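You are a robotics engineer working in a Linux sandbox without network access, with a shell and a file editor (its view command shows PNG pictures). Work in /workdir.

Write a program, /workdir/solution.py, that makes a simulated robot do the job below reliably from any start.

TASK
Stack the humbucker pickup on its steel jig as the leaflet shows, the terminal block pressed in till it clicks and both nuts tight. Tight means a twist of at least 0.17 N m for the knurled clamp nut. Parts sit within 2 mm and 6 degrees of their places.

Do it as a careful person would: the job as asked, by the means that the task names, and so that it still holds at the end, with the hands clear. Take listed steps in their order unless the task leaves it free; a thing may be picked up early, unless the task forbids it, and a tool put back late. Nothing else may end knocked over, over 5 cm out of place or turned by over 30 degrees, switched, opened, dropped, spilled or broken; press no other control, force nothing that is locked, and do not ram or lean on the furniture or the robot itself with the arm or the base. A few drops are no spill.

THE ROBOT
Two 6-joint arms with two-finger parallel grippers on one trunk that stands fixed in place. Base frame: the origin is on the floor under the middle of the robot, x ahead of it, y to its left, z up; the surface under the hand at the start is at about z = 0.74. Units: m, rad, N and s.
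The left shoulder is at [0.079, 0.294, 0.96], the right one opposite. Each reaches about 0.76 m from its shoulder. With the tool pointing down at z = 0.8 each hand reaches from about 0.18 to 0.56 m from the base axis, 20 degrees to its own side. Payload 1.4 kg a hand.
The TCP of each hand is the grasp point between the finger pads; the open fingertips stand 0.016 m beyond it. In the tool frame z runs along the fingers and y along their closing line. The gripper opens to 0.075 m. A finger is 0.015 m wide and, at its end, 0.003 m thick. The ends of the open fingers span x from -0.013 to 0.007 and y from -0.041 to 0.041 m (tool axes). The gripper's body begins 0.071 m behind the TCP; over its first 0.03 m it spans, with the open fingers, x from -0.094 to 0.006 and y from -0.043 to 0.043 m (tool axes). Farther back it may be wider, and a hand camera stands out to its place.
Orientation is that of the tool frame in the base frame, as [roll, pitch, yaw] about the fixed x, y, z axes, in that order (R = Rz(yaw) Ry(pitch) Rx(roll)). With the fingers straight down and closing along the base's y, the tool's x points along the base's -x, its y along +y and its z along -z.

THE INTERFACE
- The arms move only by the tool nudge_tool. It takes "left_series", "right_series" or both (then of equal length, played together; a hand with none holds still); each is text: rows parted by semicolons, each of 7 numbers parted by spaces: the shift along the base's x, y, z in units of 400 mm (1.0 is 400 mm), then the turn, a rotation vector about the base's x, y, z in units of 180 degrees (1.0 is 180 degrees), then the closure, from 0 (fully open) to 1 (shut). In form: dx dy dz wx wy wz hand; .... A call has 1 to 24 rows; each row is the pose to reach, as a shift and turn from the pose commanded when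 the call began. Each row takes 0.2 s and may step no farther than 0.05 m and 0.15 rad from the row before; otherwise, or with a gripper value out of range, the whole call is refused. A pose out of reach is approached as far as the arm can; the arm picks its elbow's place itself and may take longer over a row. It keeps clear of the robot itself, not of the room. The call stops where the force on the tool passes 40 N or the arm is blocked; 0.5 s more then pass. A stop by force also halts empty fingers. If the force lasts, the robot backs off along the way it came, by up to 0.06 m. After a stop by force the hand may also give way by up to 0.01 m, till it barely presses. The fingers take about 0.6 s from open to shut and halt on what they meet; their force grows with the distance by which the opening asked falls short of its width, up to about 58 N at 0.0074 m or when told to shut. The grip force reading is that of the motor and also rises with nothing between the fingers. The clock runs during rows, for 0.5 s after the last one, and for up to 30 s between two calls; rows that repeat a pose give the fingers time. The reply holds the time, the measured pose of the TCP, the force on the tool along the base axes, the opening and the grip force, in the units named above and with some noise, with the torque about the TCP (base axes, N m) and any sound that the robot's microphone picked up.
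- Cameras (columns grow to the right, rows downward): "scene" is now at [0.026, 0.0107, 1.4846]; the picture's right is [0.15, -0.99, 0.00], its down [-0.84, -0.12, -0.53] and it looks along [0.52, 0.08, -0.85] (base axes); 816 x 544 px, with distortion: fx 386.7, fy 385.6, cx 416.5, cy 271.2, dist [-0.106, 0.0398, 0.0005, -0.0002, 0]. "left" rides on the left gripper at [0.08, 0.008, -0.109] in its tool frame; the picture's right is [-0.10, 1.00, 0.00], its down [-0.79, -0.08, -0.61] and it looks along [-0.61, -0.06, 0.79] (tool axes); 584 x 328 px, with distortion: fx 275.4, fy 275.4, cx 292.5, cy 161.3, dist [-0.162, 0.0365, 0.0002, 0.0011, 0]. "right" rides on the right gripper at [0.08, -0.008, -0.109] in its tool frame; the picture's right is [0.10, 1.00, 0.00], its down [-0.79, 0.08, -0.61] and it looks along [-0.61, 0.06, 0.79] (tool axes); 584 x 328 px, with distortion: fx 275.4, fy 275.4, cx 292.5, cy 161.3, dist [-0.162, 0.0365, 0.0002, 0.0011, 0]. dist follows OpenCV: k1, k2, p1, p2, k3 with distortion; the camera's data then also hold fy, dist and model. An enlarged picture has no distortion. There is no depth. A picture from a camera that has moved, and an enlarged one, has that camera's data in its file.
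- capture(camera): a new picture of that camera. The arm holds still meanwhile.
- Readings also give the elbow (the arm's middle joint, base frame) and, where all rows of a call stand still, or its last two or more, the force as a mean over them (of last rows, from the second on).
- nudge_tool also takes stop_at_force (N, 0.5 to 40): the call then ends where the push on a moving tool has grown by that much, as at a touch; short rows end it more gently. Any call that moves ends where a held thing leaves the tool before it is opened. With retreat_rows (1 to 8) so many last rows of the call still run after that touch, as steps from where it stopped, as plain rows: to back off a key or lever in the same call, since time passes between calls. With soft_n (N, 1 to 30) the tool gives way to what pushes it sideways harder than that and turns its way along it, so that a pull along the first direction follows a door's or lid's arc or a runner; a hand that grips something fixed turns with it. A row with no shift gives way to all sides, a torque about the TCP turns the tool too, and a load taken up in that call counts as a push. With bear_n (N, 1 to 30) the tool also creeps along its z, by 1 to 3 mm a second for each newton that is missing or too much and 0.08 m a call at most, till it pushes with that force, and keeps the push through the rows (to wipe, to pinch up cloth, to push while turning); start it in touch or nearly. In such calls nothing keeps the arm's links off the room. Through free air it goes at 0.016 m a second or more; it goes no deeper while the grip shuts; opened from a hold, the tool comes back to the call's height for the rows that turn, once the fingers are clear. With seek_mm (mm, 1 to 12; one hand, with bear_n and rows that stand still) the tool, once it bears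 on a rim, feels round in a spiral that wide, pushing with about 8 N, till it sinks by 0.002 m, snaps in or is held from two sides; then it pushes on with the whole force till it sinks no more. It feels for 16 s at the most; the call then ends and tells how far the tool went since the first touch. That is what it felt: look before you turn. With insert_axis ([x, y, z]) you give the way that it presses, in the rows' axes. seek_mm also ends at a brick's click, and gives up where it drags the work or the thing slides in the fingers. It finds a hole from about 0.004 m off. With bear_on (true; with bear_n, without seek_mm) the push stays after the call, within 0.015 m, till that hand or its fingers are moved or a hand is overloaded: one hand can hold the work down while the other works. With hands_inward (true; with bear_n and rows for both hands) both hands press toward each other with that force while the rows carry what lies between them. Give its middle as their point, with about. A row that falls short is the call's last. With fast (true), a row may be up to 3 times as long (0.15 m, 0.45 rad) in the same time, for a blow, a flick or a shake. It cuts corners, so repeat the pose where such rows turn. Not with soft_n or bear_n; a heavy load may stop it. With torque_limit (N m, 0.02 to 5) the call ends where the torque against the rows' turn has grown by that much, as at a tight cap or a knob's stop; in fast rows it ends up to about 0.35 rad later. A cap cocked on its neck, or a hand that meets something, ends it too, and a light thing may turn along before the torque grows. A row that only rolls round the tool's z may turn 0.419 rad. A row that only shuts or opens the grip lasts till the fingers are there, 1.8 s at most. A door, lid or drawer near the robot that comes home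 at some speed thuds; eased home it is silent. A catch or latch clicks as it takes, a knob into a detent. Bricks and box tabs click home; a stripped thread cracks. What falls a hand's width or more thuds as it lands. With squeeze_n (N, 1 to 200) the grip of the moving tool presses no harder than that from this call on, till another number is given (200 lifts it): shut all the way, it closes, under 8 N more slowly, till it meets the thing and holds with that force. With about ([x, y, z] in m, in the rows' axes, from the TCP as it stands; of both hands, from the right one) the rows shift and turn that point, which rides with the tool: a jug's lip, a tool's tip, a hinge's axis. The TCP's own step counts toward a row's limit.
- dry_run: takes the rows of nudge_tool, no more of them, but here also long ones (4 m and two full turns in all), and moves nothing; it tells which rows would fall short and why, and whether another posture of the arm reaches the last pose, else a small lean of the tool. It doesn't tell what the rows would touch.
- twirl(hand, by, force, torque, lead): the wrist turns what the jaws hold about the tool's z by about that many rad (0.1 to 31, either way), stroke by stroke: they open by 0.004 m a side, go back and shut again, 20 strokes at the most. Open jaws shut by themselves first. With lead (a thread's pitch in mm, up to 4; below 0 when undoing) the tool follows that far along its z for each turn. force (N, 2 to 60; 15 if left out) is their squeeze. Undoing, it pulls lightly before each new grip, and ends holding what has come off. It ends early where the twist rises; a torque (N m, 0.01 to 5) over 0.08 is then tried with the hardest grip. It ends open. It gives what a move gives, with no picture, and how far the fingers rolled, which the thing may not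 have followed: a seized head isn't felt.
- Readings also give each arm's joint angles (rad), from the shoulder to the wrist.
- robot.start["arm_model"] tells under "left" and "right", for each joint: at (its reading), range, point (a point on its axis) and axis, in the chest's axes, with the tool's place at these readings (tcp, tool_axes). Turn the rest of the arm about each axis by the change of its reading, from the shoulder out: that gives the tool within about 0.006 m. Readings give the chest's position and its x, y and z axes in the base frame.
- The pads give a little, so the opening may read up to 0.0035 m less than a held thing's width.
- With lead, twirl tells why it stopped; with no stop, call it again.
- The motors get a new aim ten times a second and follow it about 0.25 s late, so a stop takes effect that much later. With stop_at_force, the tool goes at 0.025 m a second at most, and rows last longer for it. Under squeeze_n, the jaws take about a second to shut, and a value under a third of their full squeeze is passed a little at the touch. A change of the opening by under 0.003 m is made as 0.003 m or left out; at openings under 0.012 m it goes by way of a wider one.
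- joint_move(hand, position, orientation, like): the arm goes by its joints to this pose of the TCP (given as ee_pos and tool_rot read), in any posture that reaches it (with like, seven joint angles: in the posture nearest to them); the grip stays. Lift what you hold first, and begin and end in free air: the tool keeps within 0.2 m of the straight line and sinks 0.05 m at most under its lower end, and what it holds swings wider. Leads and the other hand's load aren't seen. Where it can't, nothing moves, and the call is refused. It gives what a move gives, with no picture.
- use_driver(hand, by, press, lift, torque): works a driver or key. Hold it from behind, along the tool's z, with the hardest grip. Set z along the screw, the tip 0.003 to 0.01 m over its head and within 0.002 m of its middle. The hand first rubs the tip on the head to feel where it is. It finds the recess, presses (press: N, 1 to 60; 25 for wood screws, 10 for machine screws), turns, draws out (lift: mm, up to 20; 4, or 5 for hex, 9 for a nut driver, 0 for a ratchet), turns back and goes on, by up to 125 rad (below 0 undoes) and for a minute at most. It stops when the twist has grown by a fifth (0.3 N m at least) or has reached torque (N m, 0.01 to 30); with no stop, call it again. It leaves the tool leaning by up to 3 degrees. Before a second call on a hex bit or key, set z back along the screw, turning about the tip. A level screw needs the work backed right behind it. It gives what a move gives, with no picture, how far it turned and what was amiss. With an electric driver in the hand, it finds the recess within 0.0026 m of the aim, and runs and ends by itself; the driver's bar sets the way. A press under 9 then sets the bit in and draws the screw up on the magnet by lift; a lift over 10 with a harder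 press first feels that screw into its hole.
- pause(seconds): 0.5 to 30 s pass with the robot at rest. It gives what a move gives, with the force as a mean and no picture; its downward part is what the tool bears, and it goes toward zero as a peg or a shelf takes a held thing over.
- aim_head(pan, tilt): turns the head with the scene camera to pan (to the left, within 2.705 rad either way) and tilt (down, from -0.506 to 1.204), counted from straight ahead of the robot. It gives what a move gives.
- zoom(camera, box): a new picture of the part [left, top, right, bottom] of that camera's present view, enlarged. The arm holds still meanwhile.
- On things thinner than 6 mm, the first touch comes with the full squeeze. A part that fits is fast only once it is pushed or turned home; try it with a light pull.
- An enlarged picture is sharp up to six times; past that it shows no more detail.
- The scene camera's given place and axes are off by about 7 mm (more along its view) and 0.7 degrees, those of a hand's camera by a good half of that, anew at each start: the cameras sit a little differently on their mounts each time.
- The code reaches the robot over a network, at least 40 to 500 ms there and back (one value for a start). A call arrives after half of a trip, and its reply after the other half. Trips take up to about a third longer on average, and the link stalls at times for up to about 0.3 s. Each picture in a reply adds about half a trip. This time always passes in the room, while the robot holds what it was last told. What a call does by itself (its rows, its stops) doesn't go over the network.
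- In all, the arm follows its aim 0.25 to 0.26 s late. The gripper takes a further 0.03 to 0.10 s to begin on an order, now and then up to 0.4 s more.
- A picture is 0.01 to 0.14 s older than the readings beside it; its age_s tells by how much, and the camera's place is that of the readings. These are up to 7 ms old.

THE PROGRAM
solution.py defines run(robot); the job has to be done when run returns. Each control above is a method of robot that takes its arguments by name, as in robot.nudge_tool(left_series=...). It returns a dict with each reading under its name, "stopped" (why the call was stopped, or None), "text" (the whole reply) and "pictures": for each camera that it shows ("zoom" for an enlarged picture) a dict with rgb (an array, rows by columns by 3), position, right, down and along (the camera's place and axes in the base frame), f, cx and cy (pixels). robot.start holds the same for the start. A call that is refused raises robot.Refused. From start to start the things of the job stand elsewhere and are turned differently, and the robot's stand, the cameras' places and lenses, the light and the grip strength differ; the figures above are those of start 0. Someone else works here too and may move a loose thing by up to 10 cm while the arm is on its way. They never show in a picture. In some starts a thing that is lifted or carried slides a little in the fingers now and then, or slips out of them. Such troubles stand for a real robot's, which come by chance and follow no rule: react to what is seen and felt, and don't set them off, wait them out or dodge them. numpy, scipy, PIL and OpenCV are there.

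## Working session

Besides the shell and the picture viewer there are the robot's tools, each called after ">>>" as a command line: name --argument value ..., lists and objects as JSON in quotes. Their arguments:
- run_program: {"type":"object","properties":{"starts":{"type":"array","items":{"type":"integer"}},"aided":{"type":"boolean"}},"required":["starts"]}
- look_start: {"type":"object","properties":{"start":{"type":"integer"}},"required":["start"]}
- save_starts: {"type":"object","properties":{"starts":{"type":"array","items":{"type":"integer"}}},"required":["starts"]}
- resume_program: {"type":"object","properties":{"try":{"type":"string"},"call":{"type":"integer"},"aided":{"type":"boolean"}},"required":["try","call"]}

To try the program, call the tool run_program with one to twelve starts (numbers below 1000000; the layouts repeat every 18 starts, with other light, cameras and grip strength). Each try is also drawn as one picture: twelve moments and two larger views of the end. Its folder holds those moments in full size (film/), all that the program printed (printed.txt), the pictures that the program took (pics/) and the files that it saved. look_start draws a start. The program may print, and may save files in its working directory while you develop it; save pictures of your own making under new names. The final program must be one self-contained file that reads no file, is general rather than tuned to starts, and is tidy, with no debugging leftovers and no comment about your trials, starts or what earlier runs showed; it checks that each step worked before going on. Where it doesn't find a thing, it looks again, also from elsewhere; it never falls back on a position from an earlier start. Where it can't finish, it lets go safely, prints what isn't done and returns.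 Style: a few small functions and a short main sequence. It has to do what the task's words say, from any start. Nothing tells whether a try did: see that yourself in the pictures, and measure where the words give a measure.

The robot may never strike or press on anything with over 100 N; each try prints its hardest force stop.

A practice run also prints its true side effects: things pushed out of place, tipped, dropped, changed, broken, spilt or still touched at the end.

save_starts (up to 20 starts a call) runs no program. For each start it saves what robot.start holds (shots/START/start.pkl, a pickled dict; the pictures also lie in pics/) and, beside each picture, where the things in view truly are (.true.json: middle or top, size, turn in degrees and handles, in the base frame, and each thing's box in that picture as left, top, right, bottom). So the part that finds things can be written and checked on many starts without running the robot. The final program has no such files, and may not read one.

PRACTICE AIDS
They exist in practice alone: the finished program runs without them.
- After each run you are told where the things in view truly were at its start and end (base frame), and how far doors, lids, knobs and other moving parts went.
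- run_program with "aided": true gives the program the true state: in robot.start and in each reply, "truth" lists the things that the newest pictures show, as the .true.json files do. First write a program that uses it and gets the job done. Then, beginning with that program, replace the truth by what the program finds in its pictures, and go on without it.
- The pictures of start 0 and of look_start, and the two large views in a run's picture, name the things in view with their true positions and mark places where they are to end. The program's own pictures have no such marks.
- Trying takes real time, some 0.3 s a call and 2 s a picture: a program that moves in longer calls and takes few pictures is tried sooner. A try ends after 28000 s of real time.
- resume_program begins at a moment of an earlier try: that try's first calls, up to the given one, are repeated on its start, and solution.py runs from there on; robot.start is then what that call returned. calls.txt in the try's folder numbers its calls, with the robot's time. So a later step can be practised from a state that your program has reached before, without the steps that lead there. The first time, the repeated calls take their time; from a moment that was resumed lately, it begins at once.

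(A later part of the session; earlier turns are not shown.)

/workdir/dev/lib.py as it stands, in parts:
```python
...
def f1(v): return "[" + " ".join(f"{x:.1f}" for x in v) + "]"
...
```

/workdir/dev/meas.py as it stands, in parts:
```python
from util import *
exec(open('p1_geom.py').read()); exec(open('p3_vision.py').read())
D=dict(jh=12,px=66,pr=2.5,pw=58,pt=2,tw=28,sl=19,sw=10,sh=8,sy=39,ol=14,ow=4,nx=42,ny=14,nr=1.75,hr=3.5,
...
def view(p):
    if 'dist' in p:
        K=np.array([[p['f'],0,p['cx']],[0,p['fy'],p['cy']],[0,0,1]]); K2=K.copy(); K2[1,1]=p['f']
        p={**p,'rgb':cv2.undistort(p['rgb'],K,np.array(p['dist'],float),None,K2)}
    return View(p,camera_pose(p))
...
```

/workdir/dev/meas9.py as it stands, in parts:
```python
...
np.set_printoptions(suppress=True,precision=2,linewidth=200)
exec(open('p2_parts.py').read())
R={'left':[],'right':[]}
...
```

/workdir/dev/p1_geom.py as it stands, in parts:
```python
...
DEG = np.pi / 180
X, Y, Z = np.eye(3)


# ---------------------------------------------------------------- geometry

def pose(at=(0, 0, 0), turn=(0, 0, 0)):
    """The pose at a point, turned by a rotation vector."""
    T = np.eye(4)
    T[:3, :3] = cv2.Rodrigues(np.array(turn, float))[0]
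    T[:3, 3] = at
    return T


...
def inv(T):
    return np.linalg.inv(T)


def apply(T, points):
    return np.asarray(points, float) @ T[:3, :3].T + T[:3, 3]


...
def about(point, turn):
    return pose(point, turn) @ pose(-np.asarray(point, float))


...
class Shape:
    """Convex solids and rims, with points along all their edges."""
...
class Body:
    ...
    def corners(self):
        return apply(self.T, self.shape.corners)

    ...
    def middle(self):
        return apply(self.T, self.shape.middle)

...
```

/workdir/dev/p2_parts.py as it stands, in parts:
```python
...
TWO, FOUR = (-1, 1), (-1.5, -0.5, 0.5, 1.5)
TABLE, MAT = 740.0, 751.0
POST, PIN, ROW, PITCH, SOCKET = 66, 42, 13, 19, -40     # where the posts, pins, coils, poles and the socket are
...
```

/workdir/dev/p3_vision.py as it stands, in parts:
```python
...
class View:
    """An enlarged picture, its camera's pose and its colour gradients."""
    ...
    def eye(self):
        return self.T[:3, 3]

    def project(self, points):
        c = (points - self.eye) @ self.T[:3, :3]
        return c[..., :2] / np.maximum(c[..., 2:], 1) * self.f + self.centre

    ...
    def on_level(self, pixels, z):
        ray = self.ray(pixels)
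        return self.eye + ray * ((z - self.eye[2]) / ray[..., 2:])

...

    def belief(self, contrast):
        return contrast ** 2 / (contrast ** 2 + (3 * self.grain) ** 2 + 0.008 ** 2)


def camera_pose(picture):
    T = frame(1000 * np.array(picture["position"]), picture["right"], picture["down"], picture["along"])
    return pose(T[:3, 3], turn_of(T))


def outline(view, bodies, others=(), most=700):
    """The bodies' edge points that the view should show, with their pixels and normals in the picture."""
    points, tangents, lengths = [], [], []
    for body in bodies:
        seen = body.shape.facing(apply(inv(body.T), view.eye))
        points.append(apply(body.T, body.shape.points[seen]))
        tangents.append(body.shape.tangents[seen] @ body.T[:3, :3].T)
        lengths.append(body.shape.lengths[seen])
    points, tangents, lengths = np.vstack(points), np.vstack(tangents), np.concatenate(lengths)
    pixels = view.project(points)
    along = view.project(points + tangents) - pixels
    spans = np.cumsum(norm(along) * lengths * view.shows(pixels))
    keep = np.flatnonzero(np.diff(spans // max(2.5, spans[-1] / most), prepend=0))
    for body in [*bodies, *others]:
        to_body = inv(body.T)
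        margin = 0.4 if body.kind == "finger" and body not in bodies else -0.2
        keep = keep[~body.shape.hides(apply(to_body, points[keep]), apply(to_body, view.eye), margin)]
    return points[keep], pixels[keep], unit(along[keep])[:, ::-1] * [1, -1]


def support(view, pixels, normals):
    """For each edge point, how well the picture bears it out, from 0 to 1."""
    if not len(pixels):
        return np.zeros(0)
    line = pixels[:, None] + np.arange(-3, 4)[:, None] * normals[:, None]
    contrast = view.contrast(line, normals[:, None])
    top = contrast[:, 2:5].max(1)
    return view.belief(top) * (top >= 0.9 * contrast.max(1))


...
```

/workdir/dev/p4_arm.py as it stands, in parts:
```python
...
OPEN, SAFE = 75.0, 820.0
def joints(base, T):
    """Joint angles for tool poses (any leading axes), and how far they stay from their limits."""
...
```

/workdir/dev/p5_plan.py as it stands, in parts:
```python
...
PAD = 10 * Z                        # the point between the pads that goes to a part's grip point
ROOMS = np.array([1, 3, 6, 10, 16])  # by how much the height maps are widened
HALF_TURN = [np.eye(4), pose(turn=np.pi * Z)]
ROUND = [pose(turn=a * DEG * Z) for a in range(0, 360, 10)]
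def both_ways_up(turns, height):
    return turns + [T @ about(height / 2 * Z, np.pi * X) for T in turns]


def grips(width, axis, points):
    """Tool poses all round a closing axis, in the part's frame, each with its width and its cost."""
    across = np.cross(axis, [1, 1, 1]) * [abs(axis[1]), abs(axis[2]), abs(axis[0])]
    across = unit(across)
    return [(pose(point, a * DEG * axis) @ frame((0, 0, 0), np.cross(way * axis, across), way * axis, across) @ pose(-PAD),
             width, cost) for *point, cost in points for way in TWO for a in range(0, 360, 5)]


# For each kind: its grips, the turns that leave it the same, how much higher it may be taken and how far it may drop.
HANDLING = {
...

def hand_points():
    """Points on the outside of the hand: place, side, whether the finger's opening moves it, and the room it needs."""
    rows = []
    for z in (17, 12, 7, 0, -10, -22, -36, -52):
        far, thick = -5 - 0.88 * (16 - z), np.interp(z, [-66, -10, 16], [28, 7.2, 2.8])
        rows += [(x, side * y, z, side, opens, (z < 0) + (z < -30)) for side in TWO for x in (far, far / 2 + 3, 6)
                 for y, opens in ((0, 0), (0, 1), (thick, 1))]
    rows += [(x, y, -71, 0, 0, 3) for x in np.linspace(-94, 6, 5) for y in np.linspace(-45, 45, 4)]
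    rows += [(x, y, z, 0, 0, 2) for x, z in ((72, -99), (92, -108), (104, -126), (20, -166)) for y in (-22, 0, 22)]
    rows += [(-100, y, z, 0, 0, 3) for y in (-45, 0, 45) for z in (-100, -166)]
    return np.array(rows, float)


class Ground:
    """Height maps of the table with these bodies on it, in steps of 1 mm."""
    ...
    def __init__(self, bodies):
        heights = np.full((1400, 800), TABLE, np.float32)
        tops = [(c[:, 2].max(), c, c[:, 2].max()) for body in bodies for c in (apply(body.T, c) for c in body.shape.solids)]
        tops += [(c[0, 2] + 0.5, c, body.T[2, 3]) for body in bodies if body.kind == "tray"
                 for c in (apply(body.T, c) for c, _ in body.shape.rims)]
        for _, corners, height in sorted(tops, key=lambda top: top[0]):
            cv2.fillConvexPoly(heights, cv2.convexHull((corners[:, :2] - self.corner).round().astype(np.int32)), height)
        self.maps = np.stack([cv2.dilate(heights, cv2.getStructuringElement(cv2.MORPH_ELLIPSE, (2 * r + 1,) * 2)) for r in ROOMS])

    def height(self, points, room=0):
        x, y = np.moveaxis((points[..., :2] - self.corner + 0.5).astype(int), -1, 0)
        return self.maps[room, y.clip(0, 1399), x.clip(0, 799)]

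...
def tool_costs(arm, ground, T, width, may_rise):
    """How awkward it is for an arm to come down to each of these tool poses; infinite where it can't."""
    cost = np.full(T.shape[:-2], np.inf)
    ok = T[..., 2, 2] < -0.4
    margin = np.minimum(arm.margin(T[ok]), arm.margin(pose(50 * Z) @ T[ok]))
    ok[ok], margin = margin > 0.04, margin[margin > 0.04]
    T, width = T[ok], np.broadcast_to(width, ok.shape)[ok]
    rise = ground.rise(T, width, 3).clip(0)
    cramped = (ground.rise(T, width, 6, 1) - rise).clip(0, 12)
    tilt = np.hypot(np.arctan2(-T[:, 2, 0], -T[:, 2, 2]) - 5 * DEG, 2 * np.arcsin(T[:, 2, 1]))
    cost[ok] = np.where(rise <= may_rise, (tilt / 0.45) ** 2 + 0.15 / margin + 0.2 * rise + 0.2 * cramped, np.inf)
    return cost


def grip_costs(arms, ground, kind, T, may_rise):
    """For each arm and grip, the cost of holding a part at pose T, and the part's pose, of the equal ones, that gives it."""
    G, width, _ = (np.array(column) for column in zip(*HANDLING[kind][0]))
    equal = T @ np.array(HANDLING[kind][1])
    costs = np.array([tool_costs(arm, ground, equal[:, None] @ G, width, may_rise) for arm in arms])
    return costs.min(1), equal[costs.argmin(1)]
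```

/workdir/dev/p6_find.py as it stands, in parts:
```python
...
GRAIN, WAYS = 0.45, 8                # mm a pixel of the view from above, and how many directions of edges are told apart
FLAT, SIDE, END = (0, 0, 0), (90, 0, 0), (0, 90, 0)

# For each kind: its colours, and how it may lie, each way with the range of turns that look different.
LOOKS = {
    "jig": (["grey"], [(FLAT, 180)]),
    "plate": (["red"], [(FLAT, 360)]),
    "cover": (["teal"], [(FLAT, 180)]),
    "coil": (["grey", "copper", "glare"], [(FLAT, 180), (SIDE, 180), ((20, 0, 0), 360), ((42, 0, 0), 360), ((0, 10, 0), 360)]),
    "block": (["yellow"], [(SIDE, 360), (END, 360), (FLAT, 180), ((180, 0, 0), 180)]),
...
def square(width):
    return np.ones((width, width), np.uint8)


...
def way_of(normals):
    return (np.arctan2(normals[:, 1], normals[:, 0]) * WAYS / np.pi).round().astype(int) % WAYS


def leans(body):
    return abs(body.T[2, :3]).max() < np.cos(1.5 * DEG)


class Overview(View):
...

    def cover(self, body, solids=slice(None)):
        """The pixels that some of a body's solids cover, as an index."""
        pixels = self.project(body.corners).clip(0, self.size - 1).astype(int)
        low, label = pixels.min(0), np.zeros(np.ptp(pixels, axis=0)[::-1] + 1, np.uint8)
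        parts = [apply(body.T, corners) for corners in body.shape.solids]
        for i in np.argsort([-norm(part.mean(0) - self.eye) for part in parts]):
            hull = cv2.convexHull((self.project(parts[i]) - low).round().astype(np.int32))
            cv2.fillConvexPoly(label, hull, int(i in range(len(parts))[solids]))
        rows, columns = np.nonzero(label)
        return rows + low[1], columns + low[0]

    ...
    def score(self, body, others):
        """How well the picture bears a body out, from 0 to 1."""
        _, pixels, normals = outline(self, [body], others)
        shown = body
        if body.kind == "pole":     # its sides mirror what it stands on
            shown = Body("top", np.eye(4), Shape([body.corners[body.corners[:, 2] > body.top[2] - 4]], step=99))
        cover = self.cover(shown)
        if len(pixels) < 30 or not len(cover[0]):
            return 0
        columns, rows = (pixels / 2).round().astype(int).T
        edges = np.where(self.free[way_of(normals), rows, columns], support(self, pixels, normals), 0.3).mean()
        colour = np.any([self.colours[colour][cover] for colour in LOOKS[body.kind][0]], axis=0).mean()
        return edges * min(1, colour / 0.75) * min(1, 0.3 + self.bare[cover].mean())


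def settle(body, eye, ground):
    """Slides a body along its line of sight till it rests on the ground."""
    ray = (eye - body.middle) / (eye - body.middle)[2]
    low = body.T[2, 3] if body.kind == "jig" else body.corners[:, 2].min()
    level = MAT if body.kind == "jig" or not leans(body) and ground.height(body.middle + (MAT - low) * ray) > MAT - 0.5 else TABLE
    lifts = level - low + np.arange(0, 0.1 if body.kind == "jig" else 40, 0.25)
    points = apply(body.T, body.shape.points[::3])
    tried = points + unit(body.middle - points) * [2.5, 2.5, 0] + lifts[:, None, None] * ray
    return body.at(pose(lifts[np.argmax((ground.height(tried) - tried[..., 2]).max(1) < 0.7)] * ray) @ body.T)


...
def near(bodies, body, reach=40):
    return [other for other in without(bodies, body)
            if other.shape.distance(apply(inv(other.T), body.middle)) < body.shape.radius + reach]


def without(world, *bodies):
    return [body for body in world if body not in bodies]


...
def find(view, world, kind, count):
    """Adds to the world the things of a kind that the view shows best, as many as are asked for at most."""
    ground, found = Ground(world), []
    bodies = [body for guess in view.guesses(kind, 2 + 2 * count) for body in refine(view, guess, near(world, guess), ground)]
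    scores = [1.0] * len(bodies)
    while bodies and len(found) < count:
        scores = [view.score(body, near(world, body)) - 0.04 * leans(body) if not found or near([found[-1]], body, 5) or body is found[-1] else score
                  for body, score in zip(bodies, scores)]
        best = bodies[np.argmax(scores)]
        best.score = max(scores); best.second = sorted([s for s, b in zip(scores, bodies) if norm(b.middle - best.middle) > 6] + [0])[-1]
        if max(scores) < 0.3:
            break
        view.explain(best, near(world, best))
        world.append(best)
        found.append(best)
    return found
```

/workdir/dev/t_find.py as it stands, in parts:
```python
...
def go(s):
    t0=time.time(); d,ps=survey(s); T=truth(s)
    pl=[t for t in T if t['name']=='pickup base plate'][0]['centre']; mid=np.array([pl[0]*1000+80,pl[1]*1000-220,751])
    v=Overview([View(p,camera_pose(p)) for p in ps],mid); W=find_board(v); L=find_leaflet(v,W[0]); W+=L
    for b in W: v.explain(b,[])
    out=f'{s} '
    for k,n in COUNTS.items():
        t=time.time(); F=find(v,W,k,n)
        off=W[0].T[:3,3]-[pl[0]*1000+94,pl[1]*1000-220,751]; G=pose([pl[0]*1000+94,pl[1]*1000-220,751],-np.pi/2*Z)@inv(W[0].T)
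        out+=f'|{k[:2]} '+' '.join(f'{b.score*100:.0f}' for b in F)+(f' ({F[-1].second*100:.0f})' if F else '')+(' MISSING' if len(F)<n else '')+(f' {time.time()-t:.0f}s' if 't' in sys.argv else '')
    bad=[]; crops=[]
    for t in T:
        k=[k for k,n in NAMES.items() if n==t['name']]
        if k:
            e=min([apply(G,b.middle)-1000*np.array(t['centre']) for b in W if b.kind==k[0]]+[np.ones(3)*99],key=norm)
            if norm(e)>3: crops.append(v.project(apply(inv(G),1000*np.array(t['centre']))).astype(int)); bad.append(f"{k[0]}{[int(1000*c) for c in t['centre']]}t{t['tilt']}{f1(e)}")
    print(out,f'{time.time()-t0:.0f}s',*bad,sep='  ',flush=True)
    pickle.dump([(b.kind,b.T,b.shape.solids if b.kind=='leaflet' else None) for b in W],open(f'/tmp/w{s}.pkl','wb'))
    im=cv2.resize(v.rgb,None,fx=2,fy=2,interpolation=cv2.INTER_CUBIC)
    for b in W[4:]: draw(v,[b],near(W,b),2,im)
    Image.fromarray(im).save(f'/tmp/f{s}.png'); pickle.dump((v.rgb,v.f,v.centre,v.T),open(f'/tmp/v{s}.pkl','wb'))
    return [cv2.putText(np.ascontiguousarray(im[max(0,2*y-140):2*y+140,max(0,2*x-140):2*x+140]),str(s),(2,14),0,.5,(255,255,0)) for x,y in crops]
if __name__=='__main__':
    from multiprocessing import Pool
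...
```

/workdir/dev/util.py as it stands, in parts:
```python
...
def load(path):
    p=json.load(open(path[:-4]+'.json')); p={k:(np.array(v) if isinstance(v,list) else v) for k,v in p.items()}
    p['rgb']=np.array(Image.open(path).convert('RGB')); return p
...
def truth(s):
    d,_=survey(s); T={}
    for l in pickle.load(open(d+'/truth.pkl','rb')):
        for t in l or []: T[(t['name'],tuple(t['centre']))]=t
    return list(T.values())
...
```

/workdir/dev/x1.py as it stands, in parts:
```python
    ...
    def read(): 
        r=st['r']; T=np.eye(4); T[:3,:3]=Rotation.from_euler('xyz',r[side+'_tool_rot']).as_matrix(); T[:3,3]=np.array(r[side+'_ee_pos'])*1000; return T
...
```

```bash
cd /workdir/dev; python - <<'E'
s=open('p6_find.py').read()
s=s.replace('''    def cover(self, body, solids=slice(None)):
        """The pixels that some of a body's solids cover, as an index."""
        pixels = self.project(body.corners).clip(0, self.size - 1).astype(int)
''','''    def cover(self, body, solids=slice(None), ring=False):
        """The pixels that some of a body's solids cover, or those in a ring round them, as an index."""
        pixels = (self.project(body.corners)[:, None] + [[-5], [5]]).reshape(-1, 2).clip(0, self.size - 1).astype(int)
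''')
s=s.replace("rows, columns = np.nonzero(label)","rows, columns = np.nonzero(cv2.dilate(label, square(7)) - label if ring else label)")
old=s[s.index("        edges = np.where(self.free[way_of"):s.index("def settle")]
new='''        edges = np.minimum(support(self, pixels, normals, 0.022), 0.7 + self.free[way_of(normals), rows, columns]).mean()
        inside, outside = (np.any([self.colours[colour][at] for colour in LOOKS[body.kind][0]], axis=0).mean()
                           for at in (cover, self.cover(body, ring=True)))
        return edges * min(1, inside / 0.75) * max(0.6, 1 - outside) * min(1, 0.3 + self.bare[cover].mean()) - 0.06 * leans(body)

    def colour(self, body):
        if body.kind == "pole":
            body.val = self.colours["brass"][self.cover(body)].mean()
            return "brass" if self.colours["brass"][self.cover(body)].mean() > 0.35 else "steel"
        if body.kind == "coil":
            body.val = np.percentile(self.rgb[self.cover(body, slice(2))][:, 1], 65)/100
            return "cream" if np.percentile(self.rgb[self.cover(body, slice(2))][:, 1], 65) > 105 else "black"
        return ""


'''
s=s.replace(old,new)
s=s.replace("view.score(body, near(world, body)) - 0.04 * leans(body) if","view.score(body, near(world, body)) if")
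s=s.replace("if max(scores) < 0.3:\n            break\n","if max(scores) < 0.22:\n            break\n        best.colour = view.colour(best)\n")
open('p6_find.py','w').write(s)
s=open('p3_vision.py').read()
s=s.replace("def belief(self, contrast):","def belief(self, contrast, faint=0.008):").replace("+ 0.008 ** 2)","+ faint ** 2)")
s=s.replace("def support(view, pixels, normals):","def support(view, pixels, normals, faint=0.008):").replace("view.belief(top) *","view.belief(top, faint) *")
open('p3_vision.py','w').write(s)
s=open('t_find.py').read()
s=s.replace("""f'{b.score*100:.0f}' for b in F""","""f'{b.score*100:.0f}'+(f'{b.colour[0]}{b.val*100:.0f}' if b.colour else '') for b in F""").replace("pickle.dump([(b.kind,b.T,b.shape.solids if b.kind=='leaflet' else None) for b in W]","pickle.dump([(b.kind,b.T,b.shape.solids if b.kind=='leaflet' else b.colour) for b in W]")
open('t_find.py','w').write(s)
E
rm -f /tmp/a.png; export OMP_NUM_THREADS=1 OPENBLAS_NUM_THREADS=1; python t_find.py | sort -n | cut -c1-420
```

```text
0 |ji 78 (31)|pl 73 (5)|co 94 (4)|co 78b86 55c221 (25)|bl 55 (30)|nu 93 90 (28)|sl 81 63 (22)|po 82b79 81b70 73b50 71b70 65s0 50s0 50s0 41s0 (29)  17s
1 |ji 78 (29)|pl 70 (5)|co 94 (5)|co 75b90 55c214 (17)|bl 63 (21)|nu 90 89 (19)|sl 86 86 (24)|po 86b68 86b85 73b75 65s0 65b83 61s0 54s0 49s0 (24)  17s
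2 |ji 74 (36)|pl 74 (5)|co 95 (6)|co 65b101 45c215 (22)|bl 55 (25)|nu 91 91 (20)|sl 84 71 (19)|po 80b76 73b42 72b40 71s0 69b68 65s0 53s0 42s0 (41)  23s
3 |ji 79 (27)|pl 72 (8)|co 94 (17)|co 73b88 53c214 (29)|bl 56 (36)|nu 90 87 (19)|sl 72 70 (24)|po 83b71 72s0 66b66 65b64 65b65 51s0 36s0 34s0 (20)  20s  pole[467, -145, 763]t29[-0.2 -0.9 5.0]
4 |ji 68 (26)|pl 72 (7)|co 94 (7)|co 75b103 55c218 (16)|bl 77 (25)|nu 88 87 (19)|sl 73 67 (24)|po 91b76 82b48 72s0 67b73 62b82 52s0 51s0 47s0 (23)  19s  pole[440, -237, 751]t0[-0.3 3.0 2.6]
5 |ji 74 (29)|pl 67 (5)|co 91 (5)|co 77b85 52c204 (17)|bl 67 (30)|nu 91 87 (20)|sl 75 69 (20)|po 79b71 74s0 73b86 70b67 70s0 70b85 63s0 49s0 (39)  20s
6 |ji 81 (36)|pl 73 (7)|co 92 (7)|co 78b75 68c213 (48)|bl 56 (17)|nu 89 89 (19)|sl 76 71 (27)|po 82b63 79b72 75b72 75s0 74b65 68s0 56s0 28s0 (27)  21s
7 |ji 80 (31)|pl 73 (7)|co 92 (8)|co 64b103 51b46 (34)|bl 65 (29)|nu 91 89 (32)|sl 79 77 (32)|po 86b52 74s0 69b73 67s0 65b66 62b70 57s0 38s0 (26)  19s
8 |ji 45 (29)|pl 75 (6)|co 91 (6)|co 47c221 40b46 (21)|bl 61 (25)|nu 92 85 (20)|sl 88 87 (20)|po 84b68 76s0 72b48 69s0 68b54 67s0 54s0 42b48 (25)  22s
9 |ji 69 (31)|pl 73 (7)|co 97 (23)|co 75c117 46c220 (16)|bl 58 (17)|nu 91 78 (19)|sl 88 75 (23)|po 80b74 73b81 67b74 65s0 63s0 57s0 51s0 51b52 (29)  24s
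10 |ji 71 (33)|pl 71 (5)|co 96 (5)|co 68b73 62c214 (20)|bl 56 (26)|nu 90 90 (31)|sl 87 80 (32)|po 86b76 77b75 72s0 71b83 48b61 48s0 43s0 30s0 (28)  22s
11 |ji 76 (25)|pl 70 (6)|co 96 (5)|co 57c231 47b50 (23)|bl 58 (33)|nu 92 87 (20)|sl 75 70 (24)|po 84b73 80b54 77b83 77b77 57s0 55s0 46s0 37s0 (30)  20s
12 |ji 51 (21)|pl 66 (5)|co 96 (7)|co 84b69 67c141 (24)|bl 60 (14)|nu 92 90 (20)|sl 86 83 (19)|po 87b69 84b71 68b65 64b81 60s0 54s0 51s0 49s0 (24)  20s
13 |ji 64 (23)|pl 68 (8)|co 96 (4)|co 82b72 52c223 (40)|bl 60 (18)|nu 90 89 (31)|sl 83 78 (28)|po 86b72 81b70 76b67 69b88 60s0 58s0 52s0 35s0 (25)  20s
14 |ji 75 (27)|pl 69 (5)|co 93 (7)|co 53b73 52c219 (36)|bl 78 (32)|nu 92 84 (20)|sl 67 63 (26)|po 73b73 64s0 64s0 64b82 63s0 50b51 38b84 37s0 (25)  20s
15 |ji 84 (29)|pl 72 (6)|co 94 (5)|co 76c109 61b101 (24)|bl 58 (26)|nu 92 88 (20)|sl 89 84 (30)|po 87b71 82b70 72b74 67b63 65s0 58s0 45s0 41s0 (19)  17s
16 |ji 65 (24)|pl 63 (6)|co 92 (4)|co 83b54 56c209 (24)|bl 53 (25)|nu 91 91 (32)|sl 73 69 (37)|po 78b66 78b68 72b80 69b80 68s0 58s0 51s0 35s0 (30)  21s
17 |ji 77 (34)|pl 78 (6)|co 94 (7)|co 76c110 60c224 (16)|bl 66 (25)|nu 92 92 (20)|sl 81 62 (18)|po 87b78 86b71 85b69 81s0 76s0 72b84 60s0 45s0 (22)  18s
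```

```bash
cd /workdir/dev
python - <<'E'
s=open('p6_find.py').read()
old=s[s.index("    def colour(self, body):"):s.index("def settle")]
new='''    def colour(self, body):
        if body.kind == "pole":
            return "brass" if self.colours["brass"][self.cover(body)].mean() > 0.2 else "steel"
        if body.kind == "coil":
            red, _, blue = np.median(self.rgb[self.cover(body, slice(2))], axis=0)
            body.val = (red - blue) / 100   #D
            return "cream" if red - blue > 12 and red > 70 or red > 170 else "black"
        return ""


'''
s=s.replace(old,new)
open('p6_find.py','w').write(s)
s=open('t_find.py').read()
s=s.replace("if b.colour else ''","if b.kind=='coil' else b.colour[:1]")
open('t_find.py','w').write(s)

s=open('p5_plan.py').read()
a=s.index("# For each kind: its grips"); b=s.index("def hand_points")
s=s[:a]+'''class Handling:
    """For a kind: its grips, the turns that leave it the same, the ways it may be put by, how much higher it may be taken,
    how far it may drop into its place, and how high over that place it meets what guides it."""

    def __init__(self, grips, equal, rests, rise, drop, rim):
        self.grips, self.widths, self.costs = (np.array(column) for column in zip(*grips))
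        self.equal, self.rests, self.rise, self.drop, self.rim = np.array(equal), turned(rests, 45), rise, drop, rim


def turned(ways, step):
    return [pose(turn=yaw * DEG * Z) @ pose(turn=np.array(lie) * DEG) for lie, span in ways for yaw in range(0, span, step)]


ALONG = (-30, -15, 0, 15, 30)
HANDLING = {
    "plate": Handling(grips(58, Y, [(x, 0, 3.5, 0) for x in (-25, 25)]), HALF_TURN[:1], [(FLAT, 360)], 1.5, 8, 37.5),
    "block": Handling(grips(16.6, X, [(0, 0, 8.5, 0)]) + grips(10, Y, [(0, 0, 8.5, 0.5)]), HALF_TURN, [(SIDE, 360)], 5, 0, 4.5),
    "coil": Handling(grips(24, Y, [(x, 0, 13.5, abs(x) / 15) for x in ALONG]) + grips(16, Z, [(0, 6, 8, 0)]),
                     both_ways_up(HALF_TURN, 16), [(FLAT, 180)], 2, 11, 13.5),
    "pole": Handling(grips(9.4, Y, [(0, 0, 17, 0)]), both_ways_up(ROUND, 23), [(FLAT, 1), (SIDE, 180)], 6, 10, 16),
    "cover": Handling(grips(58, Y, [(x, 0, 12, abs(x) / 15) for x in ALONG]), HALF_TURN, [(FLAT, 180)], 4, 5, 35.5),
    "sleeve": Handling(grips(14, Y, [(0, 0, 14, 0)]), both_ways_up(ROUND, 20), [(FLAT, 1), (SIDE, 180)], 4, 10, 33),
    "nut": Handling(grips(24.8, Y, [(0, 0, 9, 0)]), ROUND, [(FLAT, 1)], 3, 0, 13),
}


'''+s[b:]
a=s.index("def grip_costs")
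s=s[:a]+'''def grip_costs(arms, ground, kind, T, may_rise, skew=0):
    """For each arm and grip, the cost of holding a part at pose T, and the tool's pose. A skewed grip turns the part as it shuts."""
    handling = HANDLING[kind]
    tools = (T @ handling.equal)[:, None] @ handling.grips
    pads = (tools @ pose(PAD))[..., :3, 3]
    tools = pose(turn=skew * Z) @ tools
    tools[..., :3, 3] += pads - apply(pose(turn=skew * Z), pads)
    widths = skewed(handling.widths, skew)
    costs = np.array([tool_costs(arm, ground, tools, widths, may_rise) for arm in arms]) + np.where(widths < OPEN - 5, 0, np.inf)
    return costs.min(1) + handling.costs / 2, tools[costs.argmin(1), np.arange(len(widths))]


def skewed(width, skew):
    return width / np.cos(skew) + 20 * np.tan(abs(skew))


def rests(board, ground, kind, turns, most=4):
    """Clear poses on the table in front of the board, a few for each turn."""
    spots = [apply(board.T, (along, -out, TABLE - MAT)) for along in range(-330, 331, 55) for out in (175, 215)]
    spots.sort(key=lambda spot: abs(spot[1] - board.T[1, 3] / 2))
    poses = []
    for body in (Body(kind, turn) for turn in turns):
        points = apply(body.T, body.shape.points[::4]) - body.middle
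        clear = [spot for spot in spots if ground.height(spot + points, -1).max() < TABLE + 1]
        poses += [pose(spot - [*body.middle[:2], body.corners[:, 2].min()]) @ body.T for spot in clear[:2 * most:2] + clear[3:2 * most:4]]
    return poses


def on_its_side(part):
    return part.kind == "coil" and abs(part.T[2, 2]) < 0.6


def plan(arms, world, part, goal):
    """The first move on the cheapest way of a part to its goal: arm, tool pose, grip, skew, and where it goes (None: the goal)."""
    ground, handling = Ground(without(world, part)), HANDLING[part.kind]
    take = grip_costs(arms, ground, part.kind, part.T, handling.rise)
    give = grip_costs(arms, ground, part.kind, goal, handling.drop)[0]
    busy = np.array([[0.7 * arm.parked] for arm in arms])
    moves = [(take[0] + give + busy, take[1], 0, None)]
    if moves[0][0].min() > 2 * RELAY:
        poses = rests(world[0], ground, part.kind, turned([(SIDE, 180)], 45) if on_its_side(part) else handling.rests)
        holds = np.array([grip_costs(arms, ground, part.kind, T, 1)[0] for T in poses]).reshape(len(poses), *give.shape)
        onward = np.zeros(len(poses)) if on_its_side(part) else (holds + give).min((1, 2), initial=np.inf)
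        onward = np.minimum(onward, [((hold + holds).min((1, 2)) + onward).min() + RELAY for hold in holds])
        for skew in np.array([0, -20, 20, -35, 35, -50, 50]) * DEG:
            costs, tools = grip_costs(arms, ground, part.kind, part.T, handling.rise, skew)
            moves += [(costs + hold + rest + RELAY + 14 * abs(skew), tools, skew, T) for hold, rest, T in zip(holds, onward, poses)]
    costs, tools, skew, rest = min(moves, key=lambda move: move[0].min())
    if np.isinf(costs.min()):
        raise Trouble("there is no way to take it to its place")
    arm, grip = np.unravel_index(costs.argmin(), costs.shape)
    plan.cost = costs.min()   #D
    return arms[arm], tools[arm, grip], grip, skew, rest
'''
s=s.replace("HALF_TURN = [","RELAY = 5                           # the cost of putting a part by and taking it anew\nHALF_TURN = [")
open('p5_plan.py','w').write(s)
s=open('p6_find.py').read()
s=s.replace("FLAT, SIDE, END = (0, 0, 0), (90, 0, 0), (0, 90, 0)\n","")
open('p6_find.py','w').write(s)
s=open('p2_parts.py').read()
s=s.replace("TABLE, MAT =","FLAT, SIDE, END = (0, 0, 0), (90, 0, 0), (0, 90, 0)     # how a thing may lie, as turns in degrees\nTABLE, MAT =")
s+='''

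# The leaflet's steps: kind, colour, and the place in the jig's axes with the plate's tab towards -y.
STEPS = [("plate", "", (0, 0, 11.8)), ("block", "", (0, SOCKET, 18.3)),
         ("coil", "cream", (0, -ROW, 13.8)), ("coil", "black", (0, ROW, 13.8)),
         *[("pole", metal, (i * PITCH, j * ROW, 13.8)) for metal, j in (("brass", -1), ("steel", 1)) for i in FOUR],
         ("cover", "", (0, 0, 13.8)),
         *[(kind, "", (i * POST, 0, z)) for kind, z in (("sleeve", 16.3), ("nut", 36.3)) for i in TWO]]
'''
open('p2_parts.py','w').write(s)
s=open('p1_geom.py').read()
s=s.replace("X, Y, Z = np.eye(3)\n","X, Y, Z = np.eye(3)\n\n\nclass Trouble(Exception):\n    \"\"\"A step went wrong.\"\"\"\n")
open('p1_geom.py','w').write(s)
E
cat > t_plan.py <<'E'
from lib import *
import sys,time
class A:
    parked=False
    def __init__(s,y): s.base=np.array([60,y,960.]); s.side='L' if y>0 else 'R'
    def margin(s,T): return joints(s.base,T)[1]
def world(s):
    return [Body(k,T,Shape(c,step=20)) if k=='leaflet' else Body(k,T,colour=c) for k,T,c in pickle.load(open(f'/workdir/dev/worlds/w{s}.pkl','rb'))]
def tilt(T): return f'{np.arctan2(-T[2,0],-T[2,2])/DEG:.0f}'
def go(s,flip=False):
    arms=[A(300),A(-300)]; W=world(s); jig=[b for b in W if b.kind=='jig'][0]; t0=time.time()
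    if (jig.T[0,1]<0)!=flip: jig.T=jig.T@HALF_TURN[1]
    done=[]; out=f'{s}{"f" if flip else ""}: '
    for kind,col,at in STEPS:
        goal=jig.T@pose(at); part=[b for b in W if b.kind==kind and b.colour==col and b not in done][0]; txt=kind[:2]+col[:1]
        for n in range(4):
            try: arm,T,g,skew,rest=plan(arms,W,part,goal)
            except Trouble: txt+=f' FAIL{f1(part.middle)}{f1(part.T[:3,0])}'; break
            txt+=f' {arm.side}{tilt(T)}'+(f's{skew/DEG:.0f}' if skew else '')+(f'c{plan.cost:.0f}' if n==0 else '')
            if rest is None:
                if kind=='block': txt+='>'+tilt(grip_costs(arms,Ground(without(W,part)),kind,goal,0)[1][arms.index(arm),g])
                break
            side=on_its_side(part); part.T=rest
            if side: part.T=about(part.middle,part.T[:3,0]*np.pi/2)@part.T; part.T[2,3]+=740-part.corners[:,2].min(); txt+='T'
        part.T=goal; done.append(part)
        if n or 'FAIL' in txt or plan.cost>6: out+=txt+' | '
    return out+f'{time.time()-t0:.0f}s'
if __name__=='__main__':
    from multiprocessing import Pool
    with Pool(2) as p: print(*p.starmap(go,[(int(a.rstrip('f')),'f' in a) for a in sys.argv[1:]] or [(s,False) for s in range(18)],1),sep='\n')
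E
export OMP_NUM_THREADS=1 OPENBLAS_NUM_THREADS=1; python t_find.py | sort -n | grep -o '^[0-9]* \||co [0-9]*[bc][^|]*' | tr -d '\n'; mkdir -p worlds; cp /tmp/w*.pkl worlds/; echo; time python t_plan.py; python - <<'E'
from lib import *
p=load('/workdir/start0/pics/000_scene.png'); K=np.array([[p['f'],0,p['cx']],[0,p['fy'],p['cy']],[0,0,1]]); u=cv2.undistortPoints(np.float32([[[300,392]],[[640,440]]]),K,p['dist'],P=K)[:,0]; print(View(p,camera_pose(p)).on_level(u,740))
E
```

```text
0 |co 78b-7 55c25 (25)1 |co 75b-12 55c23 (17)2 |co 65b-10 45c15 (22)3 |co 73b-12 53c23 (29)4 |co 75b-12 55c24 (16)5 |co 77b-8 52c19 (17)6 |co 78b-9 68c21 (48)7 |co 64c31 51b13 (34)8 |co 47c22 40b-2 (21)9 |co 75b-9 46c12 (16)10 |co 68b-7 62c26 (20)11 |co 57c22 47b-1 (23)12 |co 84b-6 67c31 (24)13 |co 82b-6 52c27 (40)14 |co 53b-8 52c15 (36)15 |co 76b-11 61c33 (24)16 |co 83b-7 56c23 (24)17 |co 76b-6 60c24 (16)
0: bl FAIL[631.2 248.8 756.0][-0.7 -0.7 -0.0] | pos R50c12 | 5s
1: bl FAIL[634.7 214.9 756.0][1.0 0.3 0.0] | coc L-25s-20c16 L5 | pos FAIL[389.3 -246.2 744.8][-0.0 0.4 -0.9] | 5s
2: bl FAIL[570.2 2.7 756.0][-0.3 1.0 -0.0] | 2s
3: bl FAIL[635.5 77.9 756.0][-1.0 -0.0 -0.0] | coc L30s20c15 L10 | pob L50c9 | pob L50c10 | pob L50c10 | 2s
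4: bl FAIL[594.3 199.2 756.0][0.7 -0.7 0.0] | cob L-5s-20c15 L-5 | pob R40c6 | pos R50c16 L20 | co R35s-20c19 L15 | sl R50c8 | sl L50c9 | nu FAIL[702.8 6.7 756.9][1.0 -0.1 -0.0] | 4s
5: bl FAIL[566.7 84.3 756.0][-0.1 -1.0 0.0] | pob R-40c9 | pos R45c7 | pos R40c6 | co R40c6 | 2s
6: bl FAIL[565.1 164.6 756.0][-0.9 -0.4 0.0] | pob L50c9 | pos R50c12 | 3s
7: bl FAIL[644.1 140.8 756.0][0.1 -1.0 0.0] | coc L50s-35c20T L10 | cob L15c19 L-5 | pob L50c10 | pob L50c10 | pos R50c12 | co R-20s-20c15 L10 | 4s
8: bl FAIL[575.5 153.3 756.0][-0.7 0.7 0.0] | cob L31c14 L0 | pob R46c10 | 4s
9: bl FAIL[622.6 -98.3 756.0][0.6 0.8 0.0] | pob R-34c7 | pob L50c10 | 2s
10: bl FAIL[625.4 33.3 756.0][-0.9 0.3 -0.0] | cob FAIL[514.3 344.6 759.5][-0.3 0.9 -0.0] | pos R-25c10 | 3s
11: bl FAIL[560.1 148.7 756.0][1.0 0.3 0.0] | cob L45c17 L-0 | pos L50c13 | 4s
12: pl FAIL[425.5 465.0 766.2][-0.0 -1.0 -0.0] | bl FAIL[622.2 287.9 756.0][0.9 0.5 -0.0] | coc L40c9T L5 | cob FAIL[544.7 476.5 759.0][0.6 0.8 0.0] | pob L35c11 L5 | pos L-20c8 | 4s
13: bl FAIL[627.9 -9.9 756.0][-0.8 0.7 -0.0] | coc L-15s20c15 L5 | pos R-40c9 | pos L-40c10 | co R40c9 | 4s
14: bl FAIL[554.8 254.6 756.0][0.8 -0.7 0.0] | cob L15c8 L0 | pob L45c9 | pob R-40c9 | co L55c11 | 3s
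15: bl FAIL[596.1 313.6 756.0][1.0 -0.1 0.0] | coc L45s-35c19T L5 | pob L45c9 | pos L-40c11 | 4s
16: bl FAIL[565.5 244.5 756.0][-0.6 -0.8 -0.0] | coc L34c7 | 2s
17: bl FAIL[563.6 209.7 756.0][-1.0 0.1 -0.0] | 2s
[[ 177.2  259.9  740. ]
 [ 177.6 -385.5  740. ]]
real	0m31.719s
user	0m55.701s
sys	0m1.902s
```

```bash
cd /workdir/dev; python - <<'E'
s=open('p5_plan.py').read()
a=s.index("        tops = [(c[:, 2].max(), c"); b=s.index("        self.maps = np.stack")
s=s[:a]+'''        for body in bodies:
            for corners, planes in zip(body.shape.solids, body.shape.planes):
                corners, planes = (apply(body.T, corners)[:, :2] - self.corner).round().astype(np.int32), planes @ inv(body.T)
                x, y = np.argwhere(cv2.fillConvexPoly(np.zeros(heights.shape, np.uint8), cv2.convexHull(corners), 1)).T[::-1]
                roofs = planes[planes[:, 2] > 0.5]
                tops = -(np.column_stack([x, y]) + self.corner) @ (roofs[:, :2] / roofs[:, 2:3]).T - roofs[:, 3] / roofs[:, 2]
                heights[y, x] = np.maximum(heights[y, x], tops.min(1))
            for corners, _ in body.shape.rims if body.kind == "tray" else ():
                cv2.fillConvexPoly(heights, (apply(body.T, corners)[:, :2] - self.corner).round().astype(np.int32), MAT)
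'''+s[b:]
s=s.replace("x, y = np.argwhere(cv2.fillConvexPoly(np.zeros(heights.shape, np.uint8), cv2.convexHull(corners), 1)).T[::-1]","x, y = cv2.findNonZero(cv2.fillConvexPoly(np.zeros(heights.shape, np.uint8), cv2.convexHull(corners.clip(0, [799, 1399])), 1))[:, 0].T")
s=s.replace("[(0, 0, 8.5, 0)]) + grips(10, Y, [(0, 0, 8.5, 0.5)]), HALF_TURN, [(SIDE, 360)], 5, 0, 4.5)","[(0, 0, 10, 0)]) + grips(10, Y, [(0, 0, 10, 0.5)]), HALF_TURN, [(SIDE, 360)], 6, 1, 4.5)")
s=s.replace("(x, 0, 13.5, abs(x) / 15)","(x, 0, 16, abs(x) / 15)").replace("[(FLAT, 180)], 2, 11, 13.5)","[(FLAT, 180)], 2, 10.7, 13.5)")
s=s.replace("def grips(width, axis, points):","def grips(width, axis, points, step=5):").replace("for a in range(0, 360, 5)]","for a in np.arange(0, 360, step)]").replace("[(0, 0, 9, 0)]), ROUND","[(0, 0, 9, 0)], 2.5), ROUND")
s=s.replace("pose(50 * Z) @ T[ok]","pose(30 * Z) @ T[ok]")
open('p5_plan.py','w').write(s)
s=open('t_plan.py').read()
s=s.replace("part=[b for b in W if b.kind==kind and b.colour==col and b not in done][0];","part=min([b for b in W if b.kind==kind and b.colour==col and b not in done],key=lambda b:cost(arms,W,b,goal));")
s=s.replace("def go(","def cost(arms,W,b,goal):\n    try: plan(arms,W,b,goal); return plan.cost\n    except Trouble: return 999\ndef go(")
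s=s.replace("    if (jig.T[0,1]<0)","    pl=[t for t in truth(s) if t['name']=='pickup base plate'][0]['centre']; G=pose([pl[0]*1000+94,pl[1]*1000-220,751],-np.pi/2*Z)@inv(W[0].T)\n    for b in W: b.T=G@b.T\n    if (jig.T[0,1]<0)")
open('t_plan.py','w').write(s)
E
export OMP_NUM_THREADS=1 OPENBLAS_NUM_THREADS=1; time python t_plan.py; python t_plan.py 2f 8f 10f 12f 17f
```

```text
0: bl FAIL[630.2 246.4 756.0][-0.7 -0.7 -0.0] | pos R50c12 | 14s
1: bl FAIL[627.1 221.2 756.0][1.0 0.3 0.0] | coc L-15s-20c15 L5 | pos FAIL[383.1 -240.6 744.8][-0.0 0.4 -0.9] | 16s
2: bl FAIL[573.9 -5.2 756.0][-0.3 1.0 -0.0] | 9s
3: bl FAIL[634.8 76.2 756.0][-1.0 -0.0 -0.0] | coc L55c13 | pob L50c9 | pob L50c10 | pob L50c10 | 9s
4: bl FAIL[574.3 206.3 756.0][0.7 -0.7 0.0] | pos R50c15 L15 | co R50c9 | nu R52c8 | 14s
5: bl FAIL[556.9 80.7 756.0][-0.1 -1.0 0.0] | pob R-40c9 | 8s
6: bl FAIL[559.4 171.0 756.0][-0.9 -0.4 0.0] | pob L50c10 | pos R50c12 | 14s
7: bl FAIL[632.3 142.1 756.0][0.1 -1.0 0.0] | coc L45s-35c19T L10 | cob L10c11 | pob L50c9 | pob L50c10 | pos R50c12 | co L50c9 | 15s
8: bl FAIL[566.5 144.9 756.0][-0.7 0.7 0.0] | pob R46c10 | 11s
9: bl FAIL[619.8 -102.7 756.0][0.6 0.8 0.0] | pob R-34c7 | pob L50c10 | 8s
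10: bl FAIL[623.0 28.6 756.0][-0.9 0.3 -0.0] | pos R-40c9 | 9s
11: bl FAIL[558.0 150.5 756.0][1.0 0.3 0.0] | cob L45c11 | pos L50c12 | 16s
12: bl FAIL[624.7 294.9 756.0][0.9 0.5 -0.0] | coc L40c9T L5 | 9s
13: bl FAIL[626.5 -15.0 756.0][-0.7 0.7 -0.0] | coc L-15s20c15 L5 | pos R-40c9 | pos L-40c10 | co R40c9 | 16s
14: bl FAIL[563.4 252.6 756.0][0.7 -0.7 0.0] | pob L50c9 | pob R-40c9 | co L55c11 | 9s
15: bl FAIL[591.0 315.0 756.0][1.0 -0.1 0.0] | coc L45s-35c19T L5 | pob L45c9 | pos L-40c11 | 14s
16: bl FAIL[562.0 245.4 756.0][-0.6 -0.8 -0.0] | coc L29c6 | 8s
17: bl L45c9>-45 | 9s
2f: bl FAIL[573.9 -5.2 756.0][-0.3 1.0 -0.0] | 8s
8f: bl FAIL[566.5 144.9 756.0][-0.7 0.7 0.0] | pob L51c10 | 14s
10f: bl FAIL[623.0 28.6 756.0][-0.9 0.3 -0.0] | pos R-40c9 | 9s
12f: bl FAIL[624.7 294.9 756.0][0.9 0.5 -0.0] | coc L40c9T L5 | 9s
17f: bl L45c9>-45 | 8s
real	1m46.533s
user	3m18.376s
sys	0m6.137s
```

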